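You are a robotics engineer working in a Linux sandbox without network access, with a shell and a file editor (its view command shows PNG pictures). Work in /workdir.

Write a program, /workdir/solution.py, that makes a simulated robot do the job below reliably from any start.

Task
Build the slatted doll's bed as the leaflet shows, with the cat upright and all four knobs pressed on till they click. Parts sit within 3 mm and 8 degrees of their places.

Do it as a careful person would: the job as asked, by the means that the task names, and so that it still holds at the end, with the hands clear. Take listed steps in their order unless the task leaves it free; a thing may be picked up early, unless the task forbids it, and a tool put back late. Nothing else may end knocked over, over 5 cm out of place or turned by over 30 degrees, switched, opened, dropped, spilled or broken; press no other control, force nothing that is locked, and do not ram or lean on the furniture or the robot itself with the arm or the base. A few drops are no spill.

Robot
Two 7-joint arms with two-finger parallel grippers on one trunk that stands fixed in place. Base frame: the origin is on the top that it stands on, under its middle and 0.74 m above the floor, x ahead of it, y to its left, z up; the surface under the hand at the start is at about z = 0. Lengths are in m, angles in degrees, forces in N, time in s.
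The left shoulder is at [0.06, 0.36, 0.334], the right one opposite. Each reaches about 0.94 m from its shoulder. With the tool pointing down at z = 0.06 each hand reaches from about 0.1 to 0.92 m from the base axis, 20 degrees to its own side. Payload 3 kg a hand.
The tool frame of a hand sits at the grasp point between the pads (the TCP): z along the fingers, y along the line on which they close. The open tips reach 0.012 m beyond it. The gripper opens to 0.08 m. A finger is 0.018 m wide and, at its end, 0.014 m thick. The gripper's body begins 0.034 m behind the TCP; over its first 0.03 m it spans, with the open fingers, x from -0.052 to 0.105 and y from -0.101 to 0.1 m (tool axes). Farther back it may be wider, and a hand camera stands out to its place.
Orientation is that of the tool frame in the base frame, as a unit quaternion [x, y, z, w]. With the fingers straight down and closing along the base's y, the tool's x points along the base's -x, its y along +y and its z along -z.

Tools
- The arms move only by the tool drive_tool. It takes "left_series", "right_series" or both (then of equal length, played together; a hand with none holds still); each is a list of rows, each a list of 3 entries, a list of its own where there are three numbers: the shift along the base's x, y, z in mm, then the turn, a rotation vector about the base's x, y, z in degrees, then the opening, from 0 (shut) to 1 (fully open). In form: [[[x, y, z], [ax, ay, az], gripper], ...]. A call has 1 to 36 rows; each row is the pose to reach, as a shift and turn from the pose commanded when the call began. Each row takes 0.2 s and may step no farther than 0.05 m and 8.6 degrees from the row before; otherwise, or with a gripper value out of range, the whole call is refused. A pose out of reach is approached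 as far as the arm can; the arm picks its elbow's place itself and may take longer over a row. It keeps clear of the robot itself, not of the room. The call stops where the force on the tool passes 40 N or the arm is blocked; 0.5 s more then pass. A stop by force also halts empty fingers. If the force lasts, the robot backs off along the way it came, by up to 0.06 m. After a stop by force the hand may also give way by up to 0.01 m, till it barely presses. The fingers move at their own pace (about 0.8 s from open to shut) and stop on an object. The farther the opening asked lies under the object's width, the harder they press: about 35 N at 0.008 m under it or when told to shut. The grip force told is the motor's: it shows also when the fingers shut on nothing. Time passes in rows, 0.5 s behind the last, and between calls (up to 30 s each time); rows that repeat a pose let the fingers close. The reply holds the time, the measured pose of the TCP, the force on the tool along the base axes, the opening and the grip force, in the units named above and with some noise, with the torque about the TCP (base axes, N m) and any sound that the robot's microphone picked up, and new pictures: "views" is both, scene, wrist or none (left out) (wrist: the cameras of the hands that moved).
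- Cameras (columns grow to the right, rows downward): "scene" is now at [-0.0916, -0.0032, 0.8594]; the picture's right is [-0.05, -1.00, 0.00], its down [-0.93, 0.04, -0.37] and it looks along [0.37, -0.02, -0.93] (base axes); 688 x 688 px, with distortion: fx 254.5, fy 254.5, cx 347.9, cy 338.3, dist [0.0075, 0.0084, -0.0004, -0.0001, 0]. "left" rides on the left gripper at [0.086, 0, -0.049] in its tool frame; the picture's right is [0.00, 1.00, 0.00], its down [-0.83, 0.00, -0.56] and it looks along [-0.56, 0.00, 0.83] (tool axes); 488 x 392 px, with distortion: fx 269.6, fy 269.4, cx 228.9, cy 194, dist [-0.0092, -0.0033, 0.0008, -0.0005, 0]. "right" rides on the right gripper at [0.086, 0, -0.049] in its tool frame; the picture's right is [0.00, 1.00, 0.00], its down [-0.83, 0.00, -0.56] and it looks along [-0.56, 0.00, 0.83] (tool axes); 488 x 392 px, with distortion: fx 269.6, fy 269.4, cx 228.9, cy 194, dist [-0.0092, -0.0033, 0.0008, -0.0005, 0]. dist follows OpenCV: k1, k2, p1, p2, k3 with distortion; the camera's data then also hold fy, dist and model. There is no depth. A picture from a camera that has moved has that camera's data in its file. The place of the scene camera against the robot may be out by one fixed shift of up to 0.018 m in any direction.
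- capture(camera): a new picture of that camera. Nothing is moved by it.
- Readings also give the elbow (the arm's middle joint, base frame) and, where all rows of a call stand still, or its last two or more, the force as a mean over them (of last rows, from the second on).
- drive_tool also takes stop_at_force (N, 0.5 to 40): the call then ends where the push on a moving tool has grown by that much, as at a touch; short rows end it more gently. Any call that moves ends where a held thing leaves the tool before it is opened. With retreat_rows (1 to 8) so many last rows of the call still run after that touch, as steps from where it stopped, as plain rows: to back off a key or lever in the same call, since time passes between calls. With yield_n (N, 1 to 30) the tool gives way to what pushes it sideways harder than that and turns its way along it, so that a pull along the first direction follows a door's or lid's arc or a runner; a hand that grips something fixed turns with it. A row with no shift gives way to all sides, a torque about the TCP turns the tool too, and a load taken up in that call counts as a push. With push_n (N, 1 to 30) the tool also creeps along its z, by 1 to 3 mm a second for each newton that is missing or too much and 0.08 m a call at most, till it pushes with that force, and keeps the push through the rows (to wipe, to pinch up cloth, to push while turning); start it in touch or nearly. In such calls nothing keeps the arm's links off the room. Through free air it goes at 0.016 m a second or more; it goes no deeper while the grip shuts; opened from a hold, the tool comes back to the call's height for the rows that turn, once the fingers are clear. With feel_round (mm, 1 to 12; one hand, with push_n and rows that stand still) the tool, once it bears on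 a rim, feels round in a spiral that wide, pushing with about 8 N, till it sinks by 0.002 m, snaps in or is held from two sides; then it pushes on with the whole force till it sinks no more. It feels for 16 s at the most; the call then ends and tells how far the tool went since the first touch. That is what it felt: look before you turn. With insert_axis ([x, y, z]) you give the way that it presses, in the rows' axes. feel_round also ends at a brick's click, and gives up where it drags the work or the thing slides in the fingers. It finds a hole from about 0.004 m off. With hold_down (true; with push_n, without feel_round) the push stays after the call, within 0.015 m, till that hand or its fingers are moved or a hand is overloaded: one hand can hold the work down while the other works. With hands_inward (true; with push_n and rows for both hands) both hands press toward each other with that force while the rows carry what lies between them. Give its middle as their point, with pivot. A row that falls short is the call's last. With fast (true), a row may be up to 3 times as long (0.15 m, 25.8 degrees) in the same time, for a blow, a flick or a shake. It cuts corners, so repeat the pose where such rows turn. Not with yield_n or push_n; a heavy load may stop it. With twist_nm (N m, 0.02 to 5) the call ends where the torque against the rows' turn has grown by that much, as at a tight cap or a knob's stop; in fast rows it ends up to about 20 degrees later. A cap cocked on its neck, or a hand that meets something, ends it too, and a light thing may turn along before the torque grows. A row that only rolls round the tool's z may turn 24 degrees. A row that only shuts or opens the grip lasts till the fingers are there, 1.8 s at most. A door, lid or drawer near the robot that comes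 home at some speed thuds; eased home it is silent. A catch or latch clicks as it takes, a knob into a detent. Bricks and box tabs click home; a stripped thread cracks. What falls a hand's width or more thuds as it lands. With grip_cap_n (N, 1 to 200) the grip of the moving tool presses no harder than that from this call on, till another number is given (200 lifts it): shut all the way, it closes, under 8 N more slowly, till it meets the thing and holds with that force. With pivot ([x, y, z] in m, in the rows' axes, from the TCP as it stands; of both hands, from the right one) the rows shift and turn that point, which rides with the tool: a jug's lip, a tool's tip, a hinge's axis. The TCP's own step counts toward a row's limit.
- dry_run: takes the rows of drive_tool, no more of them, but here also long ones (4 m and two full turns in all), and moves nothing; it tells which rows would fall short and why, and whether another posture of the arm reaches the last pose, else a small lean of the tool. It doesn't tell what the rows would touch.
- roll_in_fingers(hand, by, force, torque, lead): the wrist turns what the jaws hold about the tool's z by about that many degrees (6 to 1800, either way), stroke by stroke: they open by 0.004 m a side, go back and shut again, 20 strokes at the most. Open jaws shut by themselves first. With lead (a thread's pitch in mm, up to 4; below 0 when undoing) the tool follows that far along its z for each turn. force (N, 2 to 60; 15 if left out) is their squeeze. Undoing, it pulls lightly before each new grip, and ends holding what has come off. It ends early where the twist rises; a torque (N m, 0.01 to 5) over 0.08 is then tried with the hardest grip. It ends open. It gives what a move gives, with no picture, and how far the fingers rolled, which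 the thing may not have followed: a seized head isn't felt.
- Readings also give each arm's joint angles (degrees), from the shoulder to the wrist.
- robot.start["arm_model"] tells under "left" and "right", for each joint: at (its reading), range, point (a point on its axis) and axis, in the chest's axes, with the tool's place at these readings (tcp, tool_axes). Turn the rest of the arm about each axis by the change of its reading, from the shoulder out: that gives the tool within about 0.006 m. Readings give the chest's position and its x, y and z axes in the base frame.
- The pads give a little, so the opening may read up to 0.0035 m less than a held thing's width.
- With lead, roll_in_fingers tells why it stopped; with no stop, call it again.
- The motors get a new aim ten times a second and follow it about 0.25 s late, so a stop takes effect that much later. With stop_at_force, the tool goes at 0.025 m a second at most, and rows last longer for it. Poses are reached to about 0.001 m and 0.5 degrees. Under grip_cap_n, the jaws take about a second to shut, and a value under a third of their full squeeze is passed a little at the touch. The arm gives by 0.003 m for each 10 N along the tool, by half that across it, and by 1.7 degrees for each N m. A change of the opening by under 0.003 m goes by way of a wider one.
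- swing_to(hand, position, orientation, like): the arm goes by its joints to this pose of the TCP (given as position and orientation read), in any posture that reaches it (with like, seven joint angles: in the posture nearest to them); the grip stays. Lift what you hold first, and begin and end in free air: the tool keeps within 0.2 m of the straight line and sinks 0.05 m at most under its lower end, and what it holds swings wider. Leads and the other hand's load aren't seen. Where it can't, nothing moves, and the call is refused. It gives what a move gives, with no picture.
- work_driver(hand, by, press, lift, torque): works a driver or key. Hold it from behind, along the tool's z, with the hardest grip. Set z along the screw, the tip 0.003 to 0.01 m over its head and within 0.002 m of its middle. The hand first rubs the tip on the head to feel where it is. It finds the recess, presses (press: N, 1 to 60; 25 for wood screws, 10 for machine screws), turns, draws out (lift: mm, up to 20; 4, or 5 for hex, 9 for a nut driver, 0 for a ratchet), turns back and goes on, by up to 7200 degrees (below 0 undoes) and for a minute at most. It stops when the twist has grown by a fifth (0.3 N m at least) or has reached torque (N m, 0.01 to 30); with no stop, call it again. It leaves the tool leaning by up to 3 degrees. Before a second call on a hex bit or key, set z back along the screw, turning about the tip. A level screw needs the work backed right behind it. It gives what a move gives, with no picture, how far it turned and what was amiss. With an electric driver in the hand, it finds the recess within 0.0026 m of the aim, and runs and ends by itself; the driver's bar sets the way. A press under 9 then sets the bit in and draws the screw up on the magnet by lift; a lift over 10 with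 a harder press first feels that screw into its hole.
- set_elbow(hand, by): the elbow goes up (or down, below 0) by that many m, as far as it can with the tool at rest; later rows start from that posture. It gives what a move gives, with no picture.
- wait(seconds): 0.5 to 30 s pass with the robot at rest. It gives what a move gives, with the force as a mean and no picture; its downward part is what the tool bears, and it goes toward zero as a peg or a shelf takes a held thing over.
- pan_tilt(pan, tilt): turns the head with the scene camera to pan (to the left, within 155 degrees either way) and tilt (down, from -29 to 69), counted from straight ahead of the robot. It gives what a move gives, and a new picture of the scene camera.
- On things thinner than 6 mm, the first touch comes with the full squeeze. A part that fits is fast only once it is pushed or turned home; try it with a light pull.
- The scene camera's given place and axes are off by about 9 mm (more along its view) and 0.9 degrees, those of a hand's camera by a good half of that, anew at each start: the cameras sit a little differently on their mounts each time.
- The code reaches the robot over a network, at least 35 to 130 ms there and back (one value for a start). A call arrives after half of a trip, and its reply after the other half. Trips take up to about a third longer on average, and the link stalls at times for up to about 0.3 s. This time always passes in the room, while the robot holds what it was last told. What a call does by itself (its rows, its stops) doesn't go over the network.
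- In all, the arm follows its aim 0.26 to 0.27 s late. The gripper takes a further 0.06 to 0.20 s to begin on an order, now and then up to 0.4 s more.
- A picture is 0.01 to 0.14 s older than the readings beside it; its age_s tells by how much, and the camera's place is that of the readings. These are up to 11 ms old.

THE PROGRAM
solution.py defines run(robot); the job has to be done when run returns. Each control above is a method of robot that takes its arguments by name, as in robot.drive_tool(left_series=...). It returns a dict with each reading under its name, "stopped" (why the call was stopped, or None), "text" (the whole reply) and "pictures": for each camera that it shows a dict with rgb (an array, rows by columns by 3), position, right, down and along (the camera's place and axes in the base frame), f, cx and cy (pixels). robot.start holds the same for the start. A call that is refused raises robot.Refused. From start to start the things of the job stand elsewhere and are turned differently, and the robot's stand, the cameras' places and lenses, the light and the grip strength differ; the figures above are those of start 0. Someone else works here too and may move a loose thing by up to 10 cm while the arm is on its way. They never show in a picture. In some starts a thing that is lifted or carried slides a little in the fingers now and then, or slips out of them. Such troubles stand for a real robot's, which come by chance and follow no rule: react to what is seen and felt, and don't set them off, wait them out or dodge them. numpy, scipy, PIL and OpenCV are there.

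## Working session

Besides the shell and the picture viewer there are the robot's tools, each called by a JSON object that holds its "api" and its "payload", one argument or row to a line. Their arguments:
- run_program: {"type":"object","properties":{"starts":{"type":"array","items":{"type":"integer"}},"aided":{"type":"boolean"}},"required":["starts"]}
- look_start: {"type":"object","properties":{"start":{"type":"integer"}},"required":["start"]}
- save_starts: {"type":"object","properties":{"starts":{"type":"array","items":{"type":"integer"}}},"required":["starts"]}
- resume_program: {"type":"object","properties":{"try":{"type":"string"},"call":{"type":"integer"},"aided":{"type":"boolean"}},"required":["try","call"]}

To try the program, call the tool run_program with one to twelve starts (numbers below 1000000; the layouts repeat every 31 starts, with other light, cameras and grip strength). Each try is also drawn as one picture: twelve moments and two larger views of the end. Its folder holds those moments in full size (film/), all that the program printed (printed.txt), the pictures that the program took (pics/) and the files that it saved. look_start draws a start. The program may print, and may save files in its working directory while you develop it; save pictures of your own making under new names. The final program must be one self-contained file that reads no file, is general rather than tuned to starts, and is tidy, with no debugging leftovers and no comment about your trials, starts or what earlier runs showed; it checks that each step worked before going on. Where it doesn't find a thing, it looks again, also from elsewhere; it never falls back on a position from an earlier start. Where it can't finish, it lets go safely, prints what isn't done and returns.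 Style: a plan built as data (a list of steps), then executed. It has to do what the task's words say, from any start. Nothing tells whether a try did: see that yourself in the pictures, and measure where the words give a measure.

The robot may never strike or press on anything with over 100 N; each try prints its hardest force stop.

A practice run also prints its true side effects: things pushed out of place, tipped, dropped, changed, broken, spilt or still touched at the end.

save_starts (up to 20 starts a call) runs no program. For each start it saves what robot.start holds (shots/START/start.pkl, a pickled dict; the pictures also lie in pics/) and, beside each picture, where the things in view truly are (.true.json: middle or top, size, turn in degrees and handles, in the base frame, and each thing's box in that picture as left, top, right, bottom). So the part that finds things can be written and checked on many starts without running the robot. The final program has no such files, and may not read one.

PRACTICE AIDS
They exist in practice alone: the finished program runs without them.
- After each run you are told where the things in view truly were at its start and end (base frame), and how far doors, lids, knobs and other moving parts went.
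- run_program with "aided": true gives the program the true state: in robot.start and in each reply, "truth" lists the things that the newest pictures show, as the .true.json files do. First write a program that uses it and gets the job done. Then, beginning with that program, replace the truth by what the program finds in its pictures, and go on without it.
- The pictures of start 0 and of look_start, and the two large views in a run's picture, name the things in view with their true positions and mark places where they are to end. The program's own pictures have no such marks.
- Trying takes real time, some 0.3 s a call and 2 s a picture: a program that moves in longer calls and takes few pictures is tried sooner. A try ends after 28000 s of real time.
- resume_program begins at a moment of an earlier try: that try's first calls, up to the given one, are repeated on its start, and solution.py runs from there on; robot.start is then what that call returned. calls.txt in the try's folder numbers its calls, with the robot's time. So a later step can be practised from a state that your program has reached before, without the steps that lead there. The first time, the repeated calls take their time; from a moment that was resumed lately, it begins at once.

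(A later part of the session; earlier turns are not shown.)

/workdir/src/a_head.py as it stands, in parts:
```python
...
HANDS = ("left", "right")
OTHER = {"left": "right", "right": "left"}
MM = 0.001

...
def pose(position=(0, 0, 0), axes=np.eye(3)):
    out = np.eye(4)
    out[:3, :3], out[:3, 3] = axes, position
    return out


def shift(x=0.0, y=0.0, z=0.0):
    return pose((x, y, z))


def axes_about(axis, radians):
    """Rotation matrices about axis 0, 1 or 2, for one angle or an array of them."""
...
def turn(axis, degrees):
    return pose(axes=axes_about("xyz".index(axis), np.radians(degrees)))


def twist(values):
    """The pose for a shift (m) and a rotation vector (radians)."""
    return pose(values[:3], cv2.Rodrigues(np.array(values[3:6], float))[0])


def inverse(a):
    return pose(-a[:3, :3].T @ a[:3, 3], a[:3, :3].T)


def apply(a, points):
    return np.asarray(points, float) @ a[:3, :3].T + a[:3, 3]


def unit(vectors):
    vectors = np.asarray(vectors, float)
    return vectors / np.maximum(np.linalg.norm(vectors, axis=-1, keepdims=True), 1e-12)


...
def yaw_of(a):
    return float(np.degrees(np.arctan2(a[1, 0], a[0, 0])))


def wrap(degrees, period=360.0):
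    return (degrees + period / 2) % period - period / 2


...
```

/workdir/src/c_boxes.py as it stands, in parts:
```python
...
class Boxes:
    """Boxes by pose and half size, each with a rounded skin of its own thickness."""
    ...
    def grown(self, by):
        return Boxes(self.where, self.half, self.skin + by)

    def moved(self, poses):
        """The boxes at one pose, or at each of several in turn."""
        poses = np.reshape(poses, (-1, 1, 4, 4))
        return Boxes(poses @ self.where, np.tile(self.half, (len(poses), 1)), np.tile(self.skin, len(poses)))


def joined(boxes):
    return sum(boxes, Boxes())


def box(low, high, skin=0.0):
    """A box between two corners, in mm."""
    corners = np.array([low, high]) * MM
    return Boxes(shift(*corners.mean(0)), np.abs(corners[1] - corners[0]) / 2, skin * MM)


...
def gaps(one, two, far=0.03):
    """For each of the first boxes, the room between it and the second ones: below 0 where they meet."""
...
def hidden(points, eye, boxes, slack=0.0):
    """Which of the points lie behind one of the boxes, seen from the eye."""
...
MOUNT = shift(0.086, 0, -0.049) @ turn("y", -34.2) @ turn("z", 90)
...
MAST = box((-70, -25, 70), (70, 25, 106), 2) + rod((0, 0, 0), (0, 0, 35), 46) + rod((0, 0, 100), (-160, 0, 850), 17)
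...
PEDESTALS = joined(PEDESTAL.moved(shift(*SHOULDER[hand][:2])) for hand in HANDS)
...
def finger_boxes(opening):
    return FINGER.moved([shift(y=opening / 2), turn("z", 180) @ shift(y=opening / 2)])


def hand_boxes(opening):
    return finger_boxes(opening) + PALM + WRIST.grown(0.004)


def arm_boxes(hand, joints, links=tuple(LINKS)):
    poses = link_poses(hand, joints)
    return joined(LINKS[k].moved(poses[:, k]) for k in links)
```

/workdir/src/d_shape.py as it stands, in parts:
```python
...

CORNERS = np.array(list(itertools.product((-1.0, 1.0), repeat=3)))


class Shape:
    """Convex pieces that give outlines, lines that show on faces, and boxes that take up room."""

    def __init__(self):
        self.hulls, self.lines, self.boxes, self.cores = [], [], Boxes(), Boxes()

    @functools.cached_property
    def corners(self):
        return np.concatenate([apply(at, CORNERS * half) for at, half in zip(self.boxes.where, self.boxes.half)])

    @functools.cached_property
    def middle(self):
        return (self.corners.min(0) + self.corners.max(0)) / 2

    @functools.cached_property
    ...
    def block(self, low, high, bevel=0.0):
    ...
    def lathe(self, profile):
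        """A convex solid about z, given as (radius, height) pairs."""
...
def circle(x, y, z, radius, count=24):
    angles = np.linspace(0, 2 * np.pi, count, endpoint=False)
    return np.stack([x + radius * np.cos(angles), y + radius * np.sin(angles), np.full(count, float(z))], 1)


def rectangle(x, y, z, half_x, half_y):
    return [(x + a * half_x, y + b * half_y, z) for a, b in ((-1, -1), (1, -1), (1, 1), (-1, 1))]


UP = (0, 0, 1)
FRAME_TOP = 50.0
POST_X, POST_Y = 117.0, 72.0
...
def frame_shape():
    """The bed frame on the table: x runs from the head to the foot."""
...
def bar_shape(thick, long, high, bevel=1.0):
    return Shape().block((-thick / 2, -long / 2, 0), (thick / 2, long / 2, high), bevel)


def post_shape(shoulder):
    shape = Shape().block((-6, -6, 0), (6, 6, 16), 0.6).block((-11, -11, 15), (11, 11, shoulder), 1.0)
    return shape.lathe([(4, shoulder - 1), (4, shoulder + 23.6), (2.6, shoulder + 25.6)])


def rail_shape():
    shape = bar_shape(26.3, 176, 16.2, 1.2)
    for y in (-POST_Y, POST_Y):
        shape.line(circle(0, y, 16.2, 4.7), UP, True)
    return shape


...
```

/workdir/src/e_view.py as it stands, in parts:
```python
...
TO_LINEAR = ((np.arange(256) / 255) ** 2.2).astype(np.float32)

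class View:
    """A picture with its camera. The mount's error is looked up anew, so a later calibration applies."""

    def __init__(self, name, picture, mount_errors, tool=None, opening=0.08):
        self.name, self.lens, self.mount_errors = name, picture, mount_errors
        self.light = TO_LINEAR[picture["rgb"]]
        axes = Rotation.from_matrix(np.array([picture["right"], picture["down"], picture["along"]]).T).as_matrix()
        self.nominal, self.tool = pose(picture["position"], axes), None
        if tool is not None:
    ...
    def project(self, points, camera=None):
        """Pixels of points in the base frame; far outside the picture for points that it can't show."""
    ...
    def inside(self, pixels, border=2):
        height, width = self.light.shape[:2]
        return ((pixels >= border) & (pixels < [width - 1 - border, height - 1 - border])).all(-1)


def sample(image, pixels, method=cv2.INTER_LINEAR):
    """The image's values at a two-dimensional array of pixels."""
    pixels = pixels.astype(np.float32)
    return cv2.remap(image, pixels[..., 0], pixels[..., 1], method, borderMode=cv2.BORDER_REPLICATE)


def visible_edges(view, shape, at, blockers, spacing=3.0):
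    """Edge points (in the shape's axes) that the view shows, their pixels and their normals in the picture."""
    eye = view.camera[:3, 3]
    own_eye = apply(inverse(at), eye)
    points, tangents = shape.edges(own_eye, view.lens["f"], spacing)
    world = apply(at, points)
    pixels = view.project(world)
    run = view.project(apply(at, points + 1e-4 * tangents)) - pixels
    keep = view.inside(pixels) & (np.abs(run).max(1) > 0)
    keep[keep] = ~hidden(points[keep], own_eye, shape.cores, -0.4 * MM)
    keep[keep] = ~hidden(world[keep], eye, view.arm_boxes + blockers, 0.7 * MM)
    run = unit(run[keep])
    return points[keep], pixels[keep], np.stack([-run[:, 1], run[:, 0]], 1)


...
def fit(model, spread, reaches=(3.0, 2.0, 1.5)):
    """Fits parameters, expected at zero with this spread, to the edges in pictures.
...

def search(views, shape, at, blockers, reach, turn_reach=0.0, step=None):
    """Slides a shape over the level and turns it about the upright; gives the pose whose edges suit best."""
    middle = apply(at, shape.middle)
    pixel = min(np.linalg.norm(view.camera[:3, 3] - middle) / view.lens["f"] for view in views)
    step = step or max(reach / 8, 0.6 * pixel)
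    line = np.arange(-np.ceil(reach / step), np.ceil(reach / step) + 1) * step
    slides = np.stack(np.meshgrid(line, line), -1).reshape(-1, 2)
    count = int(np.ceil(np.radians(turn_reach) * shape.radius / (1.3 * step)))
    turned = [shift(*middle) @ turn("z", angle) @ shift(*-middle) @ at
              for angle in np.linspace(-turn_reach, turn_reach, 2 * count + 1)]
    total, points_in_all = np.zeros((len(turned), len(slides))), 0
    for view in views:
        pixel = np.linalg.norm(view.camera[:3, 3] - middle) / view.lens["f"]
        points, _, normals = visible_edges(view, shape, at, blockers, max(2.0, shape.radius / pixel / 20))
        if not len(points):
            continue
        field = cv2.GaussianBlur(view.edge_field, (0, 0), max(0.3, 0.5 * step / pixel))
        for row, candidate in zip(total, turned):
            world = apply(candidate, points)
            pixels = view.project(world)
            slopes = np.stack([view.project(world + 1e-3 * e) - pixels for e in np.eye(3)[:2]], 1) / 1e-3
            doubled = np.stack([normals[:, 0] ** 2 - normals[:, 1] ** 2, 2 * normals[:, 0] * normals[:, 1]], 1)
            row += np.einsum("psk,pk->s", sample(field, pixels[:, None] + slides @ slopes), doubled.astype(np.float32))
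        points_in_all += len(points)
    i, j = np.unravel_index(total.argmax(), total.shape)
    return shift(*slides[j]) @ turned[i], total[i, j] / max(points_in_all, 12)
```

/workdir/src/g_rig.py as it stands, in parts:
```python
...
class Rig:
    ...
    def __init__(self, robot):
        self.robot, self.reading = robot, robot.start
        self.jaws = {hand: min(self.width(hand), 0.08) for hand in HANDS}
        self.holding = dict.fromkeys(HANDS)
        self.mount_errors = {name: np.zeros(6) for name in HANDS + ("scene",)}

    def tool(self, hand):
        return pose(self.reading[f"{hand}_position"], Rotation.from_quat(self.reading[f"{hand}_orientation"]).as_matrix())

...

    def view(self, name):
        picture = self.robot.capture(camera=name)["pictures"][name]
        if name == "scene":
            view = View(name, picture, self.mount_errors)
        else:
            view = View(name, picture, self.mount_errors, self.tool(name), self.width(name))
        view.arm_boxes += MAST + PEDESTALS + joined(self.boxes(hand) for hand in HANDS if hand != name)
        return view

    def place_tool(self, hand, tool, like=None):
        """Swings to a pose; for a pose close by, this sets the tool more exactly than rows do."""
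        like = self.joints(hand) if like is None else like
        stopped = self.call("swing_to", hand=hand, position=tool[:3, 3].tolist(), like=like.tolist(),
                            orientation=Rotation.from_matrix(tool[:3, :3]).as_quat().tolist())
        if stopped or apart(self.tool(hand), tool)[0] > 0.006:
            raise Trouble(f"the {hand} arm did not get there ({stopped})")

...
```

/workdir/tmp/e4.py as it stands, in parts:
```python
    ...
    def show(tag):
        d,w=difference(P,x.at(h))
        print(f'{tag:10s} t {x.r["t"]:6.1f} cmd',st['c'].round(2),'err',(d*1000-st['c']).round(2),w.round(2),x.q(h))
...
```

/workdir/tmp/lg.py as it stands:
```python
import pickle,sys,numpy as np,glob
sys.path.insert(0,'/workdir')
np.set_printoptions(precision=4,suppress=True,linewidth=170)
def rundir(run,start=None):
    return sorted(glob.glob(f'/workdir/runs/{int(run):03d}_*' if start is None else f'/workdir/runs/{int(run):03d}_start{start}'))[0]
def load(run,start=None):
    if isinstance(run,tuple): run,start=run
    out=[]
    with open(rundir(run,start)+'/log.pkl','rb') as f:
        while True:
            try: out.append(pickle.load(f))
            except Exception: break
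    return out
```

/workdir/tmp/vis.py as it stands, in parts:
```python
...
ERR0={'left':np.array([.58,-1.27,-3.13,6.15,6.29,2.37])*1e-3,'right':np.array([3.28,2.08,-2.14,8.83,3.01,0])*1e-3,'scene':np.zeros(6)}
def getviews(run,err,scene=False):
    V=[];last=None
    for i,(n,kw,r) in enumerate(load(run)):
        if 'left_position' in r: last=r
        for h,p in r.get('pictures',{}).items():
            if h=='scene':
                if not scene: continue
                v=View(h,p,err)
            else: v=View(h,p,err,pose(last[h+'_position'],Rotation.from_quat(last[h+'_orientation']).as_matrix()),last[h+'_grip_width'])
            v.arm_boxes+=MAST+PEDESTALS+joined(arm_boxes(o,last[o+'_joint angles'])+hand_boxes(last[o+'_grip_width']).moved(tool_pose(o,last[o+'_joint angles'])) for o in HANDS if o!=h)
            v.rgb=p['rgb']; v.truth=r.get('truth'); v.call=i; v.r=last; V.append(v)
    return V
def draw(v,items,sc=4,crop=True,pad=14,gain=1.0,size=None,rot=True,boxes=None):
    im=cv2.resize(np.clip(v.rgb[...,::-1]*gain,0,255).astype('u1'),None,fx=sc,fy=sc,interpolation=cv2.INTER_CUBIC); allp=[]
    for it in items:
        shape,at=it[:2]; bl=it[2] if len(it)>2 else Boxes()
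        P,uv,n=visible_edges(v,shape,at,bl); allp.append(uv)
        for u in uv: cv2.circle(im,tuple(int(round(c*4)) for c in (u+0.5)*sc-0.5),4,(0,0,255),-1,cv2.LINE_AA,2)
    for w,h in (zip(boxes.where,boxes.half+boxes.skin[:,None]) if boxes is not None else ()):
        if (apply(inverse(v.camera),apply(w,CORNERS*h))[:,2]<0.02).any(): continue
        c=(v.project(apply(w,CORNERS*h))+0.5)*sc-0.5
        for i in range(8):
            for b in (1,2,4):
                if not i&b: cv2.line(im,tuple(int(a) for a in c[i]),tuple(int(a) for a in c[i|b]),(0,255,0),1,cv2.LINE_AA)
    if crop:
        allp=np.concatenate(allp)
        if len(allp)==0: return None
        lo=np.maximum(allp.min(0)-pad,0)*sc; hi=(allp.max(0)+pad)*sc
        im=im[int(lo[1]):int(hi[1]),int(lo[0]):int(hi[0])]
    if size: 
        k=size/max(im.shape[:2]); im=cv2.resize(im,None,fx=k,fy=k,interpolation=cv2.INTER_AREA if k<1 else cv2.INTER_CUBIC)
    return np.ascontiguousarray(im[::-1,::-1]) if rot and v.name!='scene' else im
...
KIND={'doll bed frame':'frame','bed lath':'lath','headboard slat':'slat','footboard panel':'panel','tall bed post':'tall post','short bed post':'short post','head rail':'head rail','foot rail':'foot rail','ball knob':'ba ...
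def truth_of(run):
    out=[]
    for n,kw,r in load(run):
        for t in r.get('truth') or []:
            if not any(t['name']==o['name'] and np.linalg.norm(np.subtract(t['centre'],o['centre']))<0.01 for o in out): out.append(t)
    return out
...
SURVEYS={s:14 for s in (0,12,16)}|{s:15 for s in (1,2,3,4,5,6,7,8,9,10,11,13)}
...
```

View /workdir/tmp/a.png

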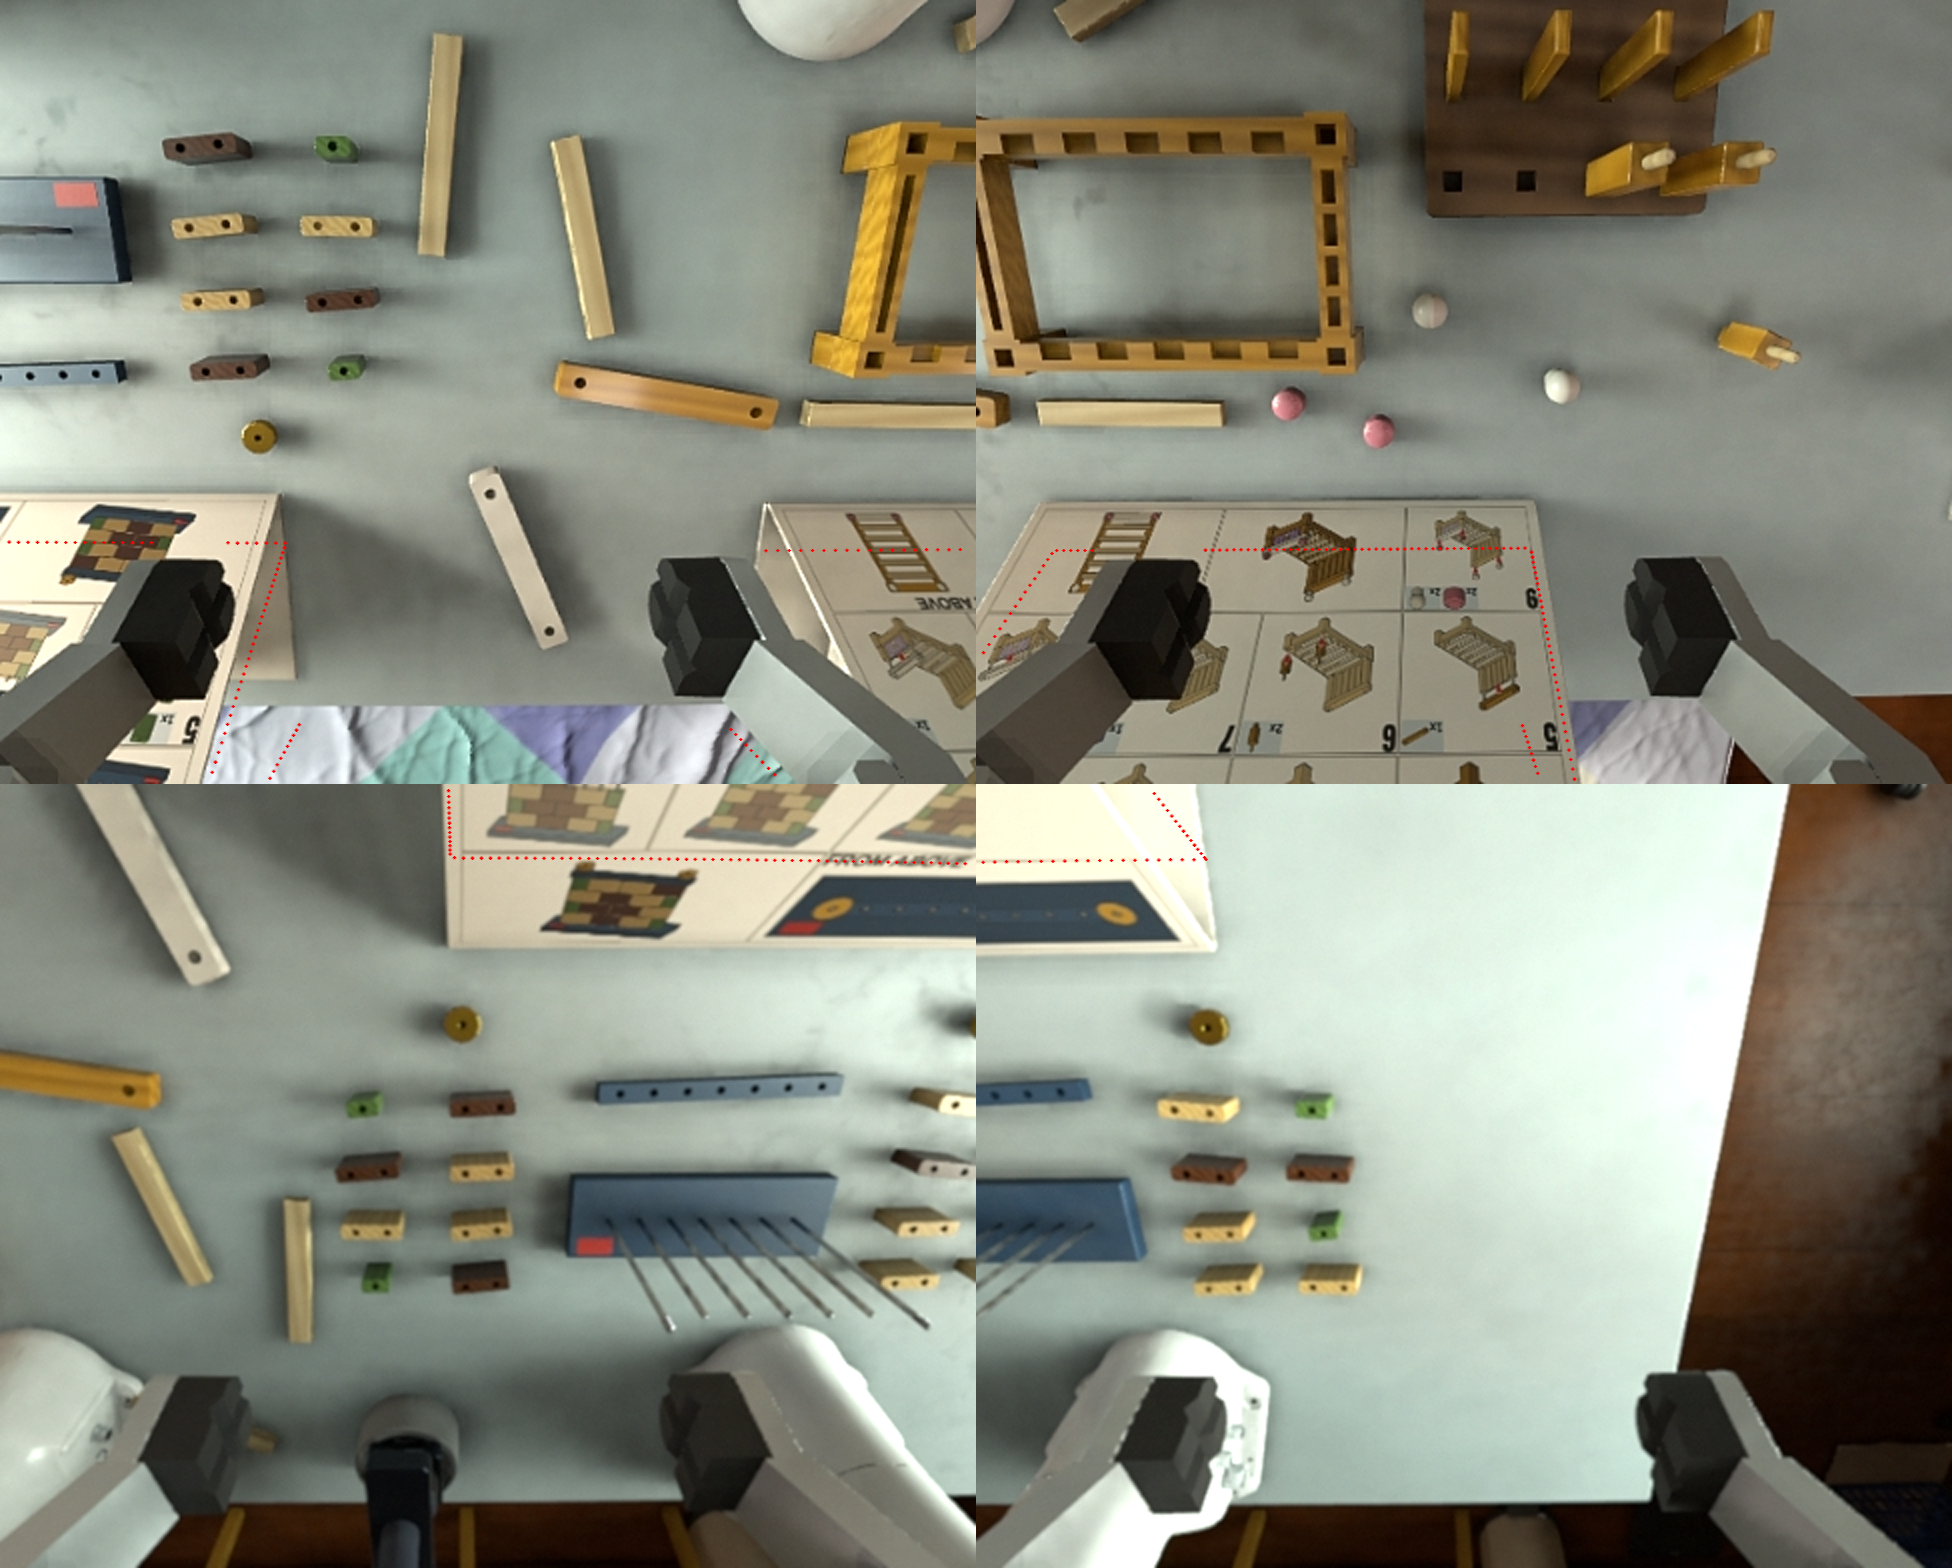

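```bash
cd /workdir && python - <<'EOF'
s=open('src/d_shape.py').read()
i=s.index('def rail_shape')
s=s[:i]+'''def rail_shape(groove):
    shape = bar_shape(26.3, 176, 16.2, 1.2).line(rectangle(0, 0, 0, groove / 2, 54), UNDER, True)
    for y in (-POST_Y, POST_Y):
        shape.line(circle(0, y, 16.2, 4.7), UP, True).line(circle(0, y, 0, 4.7), UNDER, True)
    return shape


def ball_shape():
    angles = np.radians(np.linspace(-45, 89, 10))
    shape = Shape().lathe([(9.5, 0), (9.5, 12)]).lathe(list(zip(13 * np.cos(angles), 21 + 13 * np.sin(angles))))
    return shape.line(circle(0, 0, 0, 4.3), UNDER, True)


def cap_shape():
    return Shape().lathe([(12, 0), (12, 14.2), (7.7, 18.3)]).line(circle(0, 0, 0, 4.3), UNDER, True)


def holder_shape():
    shape = Shape().block((-104, -85.6, 0), (97, 85.6, 18), 1.5)
    for x in (26, 78):
        shape.line(rectangle(x, 62, 18, 7, 7), UP, True)
    return shape


def leaflet_shape():
    """A sheet that leans back, away from the robot, over its foot."""
    shape, sheet = Shape(), shift(x=-0.0965) @ turn("y", 27)
    for inset in (0, 8):
        corners = [(0, s * (210 - inset), z) for s, z in ((-1, inset), (1, inset), (1, 297 - inset), (-1, 297 - inset))]
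        shape.line(apply(sheet, np.array(corners) * MM) / MM, -sheet[:3, 0], True)
    shape.boxes = box((0, -210, 0), (70, 210, 297)).moved(sheet) + box((-20, -210, 0), (97, 210, 150))
    return shape


class Kind:
    """A kind of thing: its shape and paint, in how many ways it is alike when turned about its z, and the
    tilts about its y and x in which it can rest on a level."""

    def __init__(self, name, shape, paint, alike=1, tilts=((0, 0),)):
        self.name, self.shape, self.paint, self.alike = name, shape, paint, alike
        points = np.concatenate(shape.hulls or [shape.corners])
        rests = [turn("y", about_y) @ turn("x", about_x) for about_y, about_x in tilts]
        self.rests = [shift(z=-apply(rest, points)[:, 2].min()) @ rest for rest in rests]


ROUND = 24
FRAME = Kind("frame", frame_shape(), "orange")
HOLDER = Kind("holder", holder_shape(), "brown")
LEAFLET = Kind("leaflet", leaflet_shape(), None)
LATH = Kind("lath", bar_shape(20, 147, 12), "pale", 2, ((0, 0), (90, 0)))
SLAT = Kind("slat", bar_shape(8, 20, 108), "orange", 2, ((0, 0), (90, 0), (0, 90)))
PANEL = Kind("panel", bar_shape(6, 104, 68), "purple", 2, ((0, 0), (90, 0)))
TALL_POST = Kind("tall post", post_shape(100), "orange", 4, ((0, 0), (90, 0)))
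SHORT_POST = Kind("short post", post_shape(60), "orange", 4, ((0, 0), (90, 0)))
HEAD_RAIL = Kind("head rail", rail_shape(10), "orange", 2, ((0, 0), (90, 0), (180, 0)))
FOOT_RAIL = Kind("foot rail", rail_shape(8), "white", 2, ((0, 0), (90, 0), (180, 0)))
BALL = Kind("ball knob", ball_shape(), "white", ROUND, ((0, 0), (80.4, 0)))
CAP = Kind("flat knob", cap_shape(), "pink", ROUND, ((0, 0), (90, 0), (180, 0)))
SOCKETS = {TALL_POST: [shift(x * MM, 0.062, 0.006) for x in (-78, -26)],
           SLAT: [shift(x * MM, 0, 0.006) for x in (-78, -26, 26, 78)],
           PANEL: [shift(-0.002, -0.063, 0.006) @ turn("z", 90)]}
'''
s=s.replace('UP = (0, 0, 1)','UP, UNDER = (0, 0, 1), (0, 0, -1)')
open('src/d_shape.py','w').write(s)

s=open('src/e_view.py').read()
i=s.index('class View:'); j=s.index('    @functools.cached_property')
s=s[:i]+'''PAINTS = {"orange": ((0.76, -1.8, 0), (0.38, 0.9, 9)), "pale": ((0.37, -0.55, 0.3), (0.17, 0.25, 1.5)),
          "brown": ((0.68, -0.5, -0.8), (0.2, 0.3, 1.5)), "purple": ((0.47, 0.65, 0), (0.35, 0.35, 9)),
          "pink": ((1.05, 0.22, 0), (0.45, 0.25, 9)), "white": ((0.18, -0.11, 0.75), (0.17, 0.2, 0.6)),
          "table": ((0, 0, 0), (0.24, 0.3, 9))}


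class Camera:
    """What has been learnt of a camera: how it sits on its mount, and the tint that the table has in it."""

    def __init__(self):
        self.mount_error, self.tints = np.zeros(6), []


class View:
    """A picture from a hand's camera. What is learnt of that camera later on applies to it as well."""

    def __init__(self, picture, source, tool, body):
        axes = Rotation.from_matrix(np.array([picture["right"], picture["down"], picture["along"]]).T).as_matrix()
        self.lens, self.source, self.body = picture, source, body
        self.light = TO_LINEAR[picture["rgb"]]
        self.tool = pose(tool[:3, 3], axes @ MOUNT[:3, :3].T)
        self.nominal = self.tool @ MOUNT
        if self.nominal[2, 3] > 0.33:
            source.tints.append(np.median(self.log_colours()[:260:4, ::4].reshape(-1, 3), 0))

    @property
    def camera(self):
        return self.nominal @ twist(self.source.mount_error)

    def log_colours(self):
        """Per pixel the logarithms of red to green, of blue to green and of the brightness."""
        mix = np.float32([[1, -1, 0], [0, -1, 1], [1 / 3] * 3])
        return cv2.transform(np.log(cv2.GaussianBlur(self.light, (0, 0), 0.8) + 0.003), mix)

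    @functools.cached_property
    def colours(self):
        """The same, as differences from the table round about, which takes out the light and the camera's cast."""
        colours = self.log_colours()
        small, tint = colours[4::8, 4::8].copy(), np.median(self.source.tints, 0).astype(np.float32)
        table = np.zeros_like(small) + np.float32([tint[0], tint[1], np.median(small[..., 2])])
        width = min(0.05 * self.lens["f"] / self.nominal[2, 3] / 8, 12)
        for spread in ((0.17, 0.2, 9), (0.1, 0.12, 0.5), (0.08, 0.1, 0.35)):
            weight = np.exp(-0.5 * (((small - table) / np.float32(spread)) ** 2).sum(2, keepdims=True))
            table = ((cv2.GaussianBlur(small * weight, (0, 0), width) + 0.01 * table)
                     / (cv2.GaussianBlur(weight, (0, 0), width)[..., None] + 0.01))
        return colours - cv2.resize(table, colours.shape[1::-1])

    def uncovered(self, boxes):
        """A mask of the pixels that show neither these boxes nor the robot."""
        boxes, mask = boxes + self.body, np.ones(self.light.shape[:2], np.float32)
        own = CORNERS[:, None] * boxes.half[:, None, None] + boxes.skin[:, None, None, None] * STAR
        where = inverse(self.camera) @ boxes.where
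        for seen in own.reshape(len(boxes), -1, 3) @ where[:, :3, :3].transpose(0, 2, 1) + where[:, None, :3, 3]:
            if seen[:, 2].max() > 0.01:
                pixels = seen[:, :2] / np.maximum(seen[:, 2:], 0.01) * self.lens["f"] + [self.lens["cx"], self.lens["cy"]]
                cv2.fillConvexPoly(mask, cv2.convexHull(pixels.round().astype(np.int32)), 0)
        return mask

'''+s[j:]
s=s.replace('view.arm_boxes','view.body')
s=s.replace('''def sample(image, pixels, method=cv2.INTER_LINEAR):''','''def likeness(colours, paint):
    """How much colours, as differences from the table's, look like a paint: from 0 to 1."""
    middle, spread = np.float32(PAINTS[paint])
    return 1 / (1 + (((colours - middle) / spread) ** 2).sum(-1) ** 3)


def sample(image, pixels, method=cv2.INTER_LINEAR):''')
i=s.index('def search(')
s=s[:i]+'''def search(views, shape, at, blockers, reach, turn_reach=0.0, step=None):
    """Slides a shape over the level and turns it about the upright; gives the pose whose edges suit best."""
    middle = apply(at, shape.middle)
    pixel_sizes = [np.linalg.norm(view.nominal[:3, 3] - middle) / view.lens["f"] for view in views]
    step = step or max(reach / 8, 0.6 * min(pixel_sizes))
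    line = np.arange(-np.ceil(reach / step), np.ceil(reach / step) + 1) * step
    slides = np.stack(np.meshgrid(line, line), -1).reshape(-1, 2)
    lever = np.linalg.norm((apply(at, shape.corners) - middle)[:, :2], axis=1).max()
    count = int(np.ceil(np.radians(turn_reach) * lever / (1.5 * step)))
    turned = [shift(*middle) @ turn("z", angle) @ shift(*-middle) @ at
              for angle in np.linspace(-turn_reach, turn_reach, 2 * count + 1)]
    total, counts = np.zeros((len(turned), len(slides))), np.full((len(turned), 1), 8)
    for view, pixel in zip(views, pixel_sizes):
        field = None
        for k, candidate in enumerate(turned):
            points, pixels, normals = visible_edges(view, shape, candidate, blockers, max(2, shape.radius / pixel / 16))
            if not len(points):
                continue
            if field is None:
                field = cv2.GaussianBlur(view.edge_field, (0, 0), max(0.3, 0.5 * step / pixel))
            world = apply(candidate, points)
            slopes = np.stack([view.project(world + 1e-3 * e) - pixels for e in np.eye(3)[:2]], 1) / 1e-3
            doubled = np.stack([normals[:, 0] ** 2 - normals[:, 1] ** 2, 2 * normals[:, 0] * normals[:, 1]], 1)
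            total[k] += np.einsum("psk,pk->s", sample(field, pixels[:, None] + slides @ slopes), np.float32(doubled))
            counts[k] += len(points)
    i, j = np.unravel_index((total / counts).argmax(), total.shape)
    return shift(*slides[j]) @ turned[i], float(total[i, j] / counts[i, 0])
'''
open('src/e_view.py','w').write(s)
s=open('src/d_shape.py').read()
s=s.replace('''CORNERS = np.array(list(itertools.product((-1.0, 1.0), repeat=3)))
''','''CORNERS = np.array(list(itertools.product((-1.0, 1.0), repeat=3)))
STAR = unit(np.concatenate([CORNERS, np.eye(3), -np.eye(3)]))
''')
open('src/d_shape.py','w').write(s)

s=open('src/g_rig.py').read()
i=s.index('    def view(self'); j=s.index('    def place_tool')
s=s[:i]+'''    def view(self, hand):
        body = MAST + PEDESTALS + self.boxes(OTHER[hand]) + finger_boxes(self.width(hand)).moved(self.tool(hand))
        return View(self.robot.capture(camera=hand)["pictures"][hand], self.cameras[hand], self.tool(hand), body)

'''+s[j:]
s=s.replace('self.mount_errors = {name: np.zeros(6) for name in HANDS + ("scene",)}','self.cameras = {hand: Camera() for hand in HANDS}')
open('src/g_rig.py','w').write(s)
EOF
cat > src/h_calibrate.py <<'EOF'


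# ---------------------------------------------------------------- calibrating the cameras on the bed frame

MOUNT_SPREAD = [0.003, 0.003, 0.006, 0.007, 0.007, 0.007]
LEVEL_SPREAD = [0.004, 0.004, 0.05]


def on_level(at, values):
    """A pose slid over the level by two values and turned about its own upright by a third."""
    return shift(*values[:2]) @ pose(at[:3, 3], axes_about(2, values[2]) @ at[:3, :3])


def sight_frame(view, frame, blockers):
    """Where the frame seems to be in one picture, for a camera that may sit a centimetre off; and how sure that is."""
    away, score = unit(frame[:3, 3] - view.camera[:3, 3]), 0.0
    for depths, reach, turn_reach in ((np.arange(-3, 4) * 0.007, 0.02, 2.0), (np.arange(-2, 3) * 0.002, 0.003, 0.6)):
        frame, score = max((search([view], FRAME.shape, shift(*away * depth) @ frame, blockers, reach, turn_reach)
                            for depth in depths), key=lambda found: found[1])
    return frame, score


def calibrate(views, frame, blockers):
    """Finds how the cameras sit on their mounts, and the frame's pose, from pictures of the frame."""
    sightings = []
    for view in views:
        if len(visible_edges(view, FRAME.shape, frame, blockers, 12.0)[0]) > 25:
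            seen_at, score = sight_frame(view, frame, blockers)
            points = visible_edges(view, FRAME.shape, seen_at, blockers, 12.0)[0]
            if score > 0.3:
                sightings.append((view, points, view.project(apply(seen_at, points))))
    cameras = list(dict.fromkeys(view.source for view, _, _ in sightings))
    if not cameras:
        return frame, 0.0
    spread = np.array(LEVEL_SPREAD + MOUNT_SPREAD * len(cameras))
    guess = np.zeros(len(spread))

    def model(values):
        errors = dict(zip(cameras, (guess + values)[3:].reshape(-1, 6)))
        return [(view, view.nominal @ twist(errors[view.source]), FRAME.shape, on_level(frame, guess + values), blockers)
                for view, _, _ in sightings]

    def misses(scaled):
        return np.concatenate([scaled * 3] + [
            (view.project(apply(at, points), camera) - pixels).ravel()
            for (view, camera, _, at, _), (_, points, pixels) in zip(model(scaled * spread), sightings)])

    guess = spread * least_squares(misses, guess, loss="soft_l1").x
    values, covariance, agreement = fit(model, spread, (3.0, 2.0, 1.5, 1.5))
    for camera, error in zip(cameras, (guess + values)[3:].reshape(-1, 6)):
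        camera.mount_error = error
    return on_level(frame, guess + values), agreement
EOF
cat > src/i_find.py <<'EOF'


# ---------------------------------------------------------------- finding things in pictures

CELL = 0.0025
WHOLE_TABLE = np.array([[-0.12, -0.85], [0.75, 1.1]])
SURE = 0.45


def overhead(views, paint, height, region, blockers):
    """A map of a level: how much of the paint the pictures show at each cell, and how many of them show the cell."""
    xs, ys = (np.arange(low, high, CELL) for low, high in region.T)
    votes, count = np.zeros((2, len(xs), len(ys)), np.float32)
    corners = np.stack(np.meshgrid(region[0, 0] + CELL * (np.arange(len(xs) // 4 + 1) * 4 + 1.5),
                                   region[0, 1] + CELL * (np.arange(len(ys) // 4 + 1) * 4 + 1.5), height,
                                   indexing="ij"), -1)[:, :, 0]
    for view in views:
        pixels = cv2.resize(np.float32(view.project(corners)), None, fx=4, fy=4)[:len(xs), :len(ys)]
        shown = cv2.remap(view.uncovered(blockers), pixels, None, cv2.INTER_LINEAR)
        votes += shown * sample(likeness(view.colours, paint), pixels)
        count += shown
    return votes, count


def footprint(shape, at):
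    """A mask of the cells that a shape covers from above, about its middle."""
    size = int(shape.radius / CELL) + 5
    mask = np.zeros((2 * size + 1,) * 2, np.uint8)
    pieces = shape.hulls or np.split(shape.corners, len(shape.boxes))
    for piece in pieces:
        cells = ((piece - shape.middle) @ at[:2, :3].T / CELL + size)[:, ::-1]
        cv2.fillConvexPoly(mask, cv2.convexHull((cells * 16).astype(np.int32)), 1, shift=4)
    return mask


def proposals(views, kind, rest, region, blockers, most):
    """The poses, in one way of resting, at which patches of the kind's paint have its outline."""
    middle = apply(rest, kind.shape.middle)
    votes, count = overhead(views, kind.paint, middle[2] + 0.2 * (middle[2] - rest_height(kind, rest)), region, blockers)
    share = votes / (count + 0.3)
    lever = np.linalg.norm((apply(rest, kind.shape.corners) - middle)[:, :2], axis=1).max()
    period = 360 / kind.alike if abs(rest[2, 2]) > 0.9 else 360
    yaws = np.arange(0, period, min(30.0, np.degrees(0.011 / lever)))
    best, best_yaw = np.zeros((2,) + share.shape, np.float32)
    for yaw in yaws:
        mask = footprint(kind.shape, turn("z", yaw) @ rest)
        inner = cv2.erode(mask, np.ones((2, 2))) if mask.sum() > 60 else mask
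        ring = cv2.dilate(mask, np.ones((7, 7))) - cv2.dilate(mask, np.ones((3, 3)))
        match = cv2.filter2D(share, -1, np.float32(inner / inner.sum() - 0.8 * ring / ring.sum()))
        best_yaw[match > best] = yaw
        best = np.maximum(best, match)
    cells = np.argwhere((best == ndimage.maximum_filter(best, 9)) & (best > max(0.17, 0.3 * best.max())))
    cells = sorted(cells, key=lambda cell: -best[tuple(cell)])[:most]
    flips = (0, 180) if period > 180 else (0,)
    return [shift(*region[0] + CELL * cell) @ turn("z", best_yaw[tuple(cell)] + flip) @ shift(*-middle[:2]) @ rest
            for cell in cells for flip in flips]


def rest_height(kind, at):
    return apply(at, np.concatenate(kind.shape.hulls or [kind.shape.corners]))[:, 2].min()


def paint_share(views, kind, at, blockers):
    """How much of a thing that the pictures can show has its paint, and how many pictures' worth they show."""
    cores = kind.shape.cores
    sizes = cores.half.prod(1)
    random = np.random.default_rng(0)
    which = random.choice(len(cores), 60, p=sizes / sizes.sum())
    points = apply(at, cores.where[which, :3, 3] + random.uniform(-1, 1, (60, 3)) * np.maximum(cores.half[which] - 0.002, 0))
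    shares = [np.zeros(0)]
    for view in views:
        pixels = view.project(points)
        shown = view.inside(pixels) & ~hidden(points, view.camera[:3, 3], view.body + blockers)
        shares.append(likeness(sample(view.colours, pixels[None])[0], kind.paint)[shown])
    shares = np.concatenate(shares)
    return float(shares.sum() / (len(shares) + 3)), len(shares) / len(points)


def best_views(views, kind, at, blockers, most=4):
    """The pictures that show most of a thing's edges, for its size in them."""
    worth = [len(visible_edges(view, kind.shape, at, blockers, 4.0)[0]) for view in views]
    return [views[k] for k in np.argsort(worth)[::-1][:most] if worth[k] >= 4]


def follow(views, kind, at, blockers, reach=0.006, turn_reach=6.0):
    """Fixes a resting thing that is about at a pose. Gives its pose and how well the pictures bear it out (0 to 1)."""
    views = best_views(views, kind, at, blockers)
    if not views:
        return at, 0.0
    turns = kind.alike < ROUND or abs(at[2, 2]) < 0.9
    at = search(views, kind.shape, at, blockers, reach, turn_reach * turns)[0]
    spread = np.multiply(LEVEL_SPREAD, [1, 1, max(turns, 1e-3)])
    values, _, agreement = fit(lambda v: [(view, view.camera, kind.shape, on_level(at, v), blockers) for view in views], spread)
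    at = on_level(at, values)
    painted = paint_share(views, kind, at, blockers)[0] if kind.paint else 1.0
    return at, agreement * min(1.0, 0.3 + painted)


def find(views, kind, rests, blockers, region=WHOLE_TABLE, most=4):
    """Places where the pictures show a thing of this kind, as (score, pose), the surest first."""
    found = []
    for rest in rests:
        for guess in proposals(views, kind, rest, region, blockers, most):
            lever = np.linalg.norm(np.ptp(apply(guess, kind.shape.corners)[:, :2], axis=0)) / 2
            at, score = follow(views, kind, guess, blockers, 0.006, min(45.0, np.degrees(0.014 / lever)))
            found.append((score, at))
    found.sort(key=lambda item: -item[0])
    kept = []
    for score, at in found:
        if all(gaps(kind.shape.cores.moved(at), kind.shape.cores.moved(other)).min() > -0.002 for _, other in kept):
            kept.append((score, at))
    return kept


def find_leaflets(views):
    """The leaflets that stand along the far side of the table."""
    found = []
    for x, y in itertools.product((0.56, 0.66), np.arange(-1.0, 1.01, 0.1)):
        some = best_views(views, LEAFLET, shift(x, y), Boxes(), 3)
        if some:
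            found.append(search(some, LEAFLET.shape, shift(x, y), Boxes(), 0.055, 6.0, 0.007))
    kept = []
    for at, _ in sorted(found, key=lambda item: -item[1])[:10]:
        at, score = follow(views, LEAFLET, at, Boxes(), 0.016, 2.0)
        kept.append((score, at))
    leaflets = []
    for score, at in sorted(kept, key=lambda item: -item[0]):
        print('leaflet', round(score, 2), at[:2, 3].round(3), round(yaw_of(at), 1)) if VERBOSE else 0  #DEV
        if score > SURE and all(abs(at[1, 3] - other[1, 3]) > 0.42 for other in leaflets):
            leaflets.append(at)
    return leaflets


def find_clutter(views, known):
    """Boxes over whatever else lies on the table: low ones over small patches, tall ones over wide patches."""
    votes, count = overhead(views, "table", 0.015, WHOLE_TABLE, known.grown(0.002))
    mask = cv2.morphologyEx(np.uint8((votes < 0.25 * count) & (count > 0.9)), cv2.MORPH_OPEN, np.ones((3, 3)))
    boxes = []
    for outline in cv2.findContours(mask, cv2.RETR_EXTERNAL, cv2.CHAIN_APPROX_SIMPLE)[0]:
        middle, size, angle = cv2.minAreaRect(np.ascontiguousarray(outline[..., ::-1]))
        height = 0.17 if min(size) * CELL > 0.05 else 0.032
        at = shift(*WHOLE_TABLE[0] + CELL * np.array(middle), height / 2) @ turn("z", angle)
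        boxes.append(Boxes(at, ((size[0] + 1) * CELL / 2, (size[1] + 1) * CELL / 2, height / 2)))
    return joined(boxes)
EOF
sed -i 's/^MM = 0.001/MM = 0.001\nVERBOSE = 0  #DEV/' src/a_head.py
python - <<'EOF'
s=open('/workdir/tmp/vis.py').read()
i=s.index('def getviews'); j=s.index('def draw')
s=s[:i]+'''def cams(err=None):
    c={h:Camera() for h in HANDS}
    for h in HANDS:
        if err is not None: c[h].mount_error=err[h]
    return c
def rtool(r,h): return pose(r[h+'_position'],Rotation.from_quat(r[h+'_orientation']).as_matrix())
def getviews(run,C,only=None):
    V=[];last=None
    for i,(n,kw,r) in enumerate(load(run)):
        if 'left_position' in r: last=r
        if n!='capture' or (only is not None and not only(i,len(V))): continue
        for h,p in r.get('pictures',{}).items():
            if h=='scene': continue
            o=OTHER[h]; q=last[o+'_joint angles']
            body=MAST+PEDESTALS+arm_boxes(o,q)+hand_boxes(last[o+'_grip_width']).moved(rtool(last,o))+finger_boxes(last[h+'_grip_width']).moved(rtool(last,h))
            v=View(p,C[h],rtool(last,h),body); v.name=h; v.rgb=p['rgb']; v.call=i; v.r=last; V.append(v)
    return V
'''+s[j:]
i=s.index('KIND={'); j=s.index('def truth_of')
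s=s[:i]+"KIND={'doll bed frame':FRAME,'bed lath':LATH,'headboard slat':SLAT,'footboard panel':PANEL,'tall bed post':TALL_POST,'short bed post':SHORT_POST,'head rail':HEAD_RAIL,'foot rail':FOOT_RAIL,'ball knob':BALL,'flat knob':CAP,'slat holder':HOLDER}\n"+s[j:]
open('/workdir/tmp/vis.py','w').write(s)
EOF
cd tmp && cat > f1.py <<'EOF'
from vis import *
import time
np.set_printoptions(precision=2)
cal=pickle.load(open('cal.pkl','rb'))
for s in map(int,sys.argv[1:]):
    F0,err,T=cal[s]; C=cams(); V=[v for v in getviews((SURVEYS[s],s),C) if v.nominal[2,3]>0.4]
    t=time.time(); fs=find(V,FRAME,FRAME.rests,Boxes(),most=2); print(s,'frame',[(round(a,2),(b-F0)[:2,3]*1e3,round(wrap(yaw_of(b)-yaw_of(F0)),1)) for a,b in fs],round(time.time()-t,1))
    t=time.time(); F,a=calibrate(V,fs[0][1],Boxes()); print('  cal',round(a,2),(F-F0)[:2,3]*1e3,[(C[h].mount_error-err[h])*1e3 for h in HANDS],round(time.time()-t,1))
    VERBOSE=1; t=time.time(); Ls=find_leaflets(V); print(round(time.time()-t,1))
EOF
python f1.py 12 1
```

```text
12 frame [(0.65, array([-0.32, -5.54]), -0.0)] 2.4
  cal 0.99 [-0.1   0.11] [array([ 0.68,  0.94, -0.05,  1.97, -1.38, -0.07]), array([0., 0., 0., 0., 0., 0.])] 0.9
2.0
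1 frame [(0.41, array([-3.98,  2.34]), -0.1)] 2.4
  cal 0.98 [ 0.25 -0.04] [array([ 0.4 ,  0.21,  0.48,  0.22, -0.57, -0.64]), array([ 0.49,  1.02, -0.05,  2.62, -1.23,  0.9 ])] 0.9
1.7
```

```bash
cd /workdir/tmp && cat > f2.py <<'EOF'
from vis import *
import vis,time
cal=pickle.load(open('cal.pkl','rb')); vis.VERBOSE=1
ims=[]
for s in map(int,sys.argv[1:]):
    F0,err,T=cal[s]; C=cams(err); V=[v for v in getviews((SURVEYS[s],s),C) if v.nominal[2,3]>0.4]
    print(s); Ls=find_leaflets(V)
    ims+=[draw(V[i],[(LEAFLET.shape,L) for L in Ls],sc=1,crop=False) for i in (0,1,6,7)]
sheet(ims,4)
EOF
python f2.py 12 1 6 | cut -c1-60
```

```text
12
leaflet 0.8 [0.571 0.581] 0.1
leaflet 0.5 [ 0.56  -0.256] 0.2
leaflet 0.5 [ 0.56  -0.256] 0.2
leaflet 0.48 [ 0.676 -0.247] -0.7
leaflet 0.45 [0.564 0.634] -0.2
leaflet 0.43 [0.58  0.989] -3.3
leaflet 0.4 [0.564 0.735] -0.3
leaflet 0.39 [0.563 0.471] 0.0
leaflet 0.38 [0.573 0.882] -1.1
leaflet 0.37 [0.563 0.474] 0.1
1
leaflet 0.79 [ 0.606 -0.805] 0.1
leaflet 0.79 [ 0.606 -0.805] 0.1
leaflet 0.76 [ 0.606 -1.014] 0.3
leaflet 0.69 [0.614 0.086] 1.6
leaflet 0.68 [0.614 0.085] 1.5
leaflet 0.66 [ 0.599 -1.017] -2.2
leaflet 0.64 [0.614 0.074] 1.6
leaflet 0.54 [ 0.616 -0.017] 1.5
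leaflet 0.49 [ 0.617 -0.054] 1.6
leaflet 0.44 [0.611 0.194] 1.5
6
leaflet 0.79 [ 0.727 -0.957] -1.5
leaflet 0.78 [ 0.606 -0.904] 0.1
leaflet 0.69 [ 0.615 -0.081] 0.0
leaflet 0.69 [ 0.615 -0.081] 0.0
leaflet 0.59 [ 0.615 -0.018] 0.0
leaflet 0.57 [ 0.604 -1.048] -0.6
leaflet 0.57 [0.615 0.019] 0.0
leaflet 0.54 [0.615 0.073] 0.1
leaflet 0.54 [0.615 0.027] 0.0
leaflet 0.52 [0.655 0.781] -0.4
```

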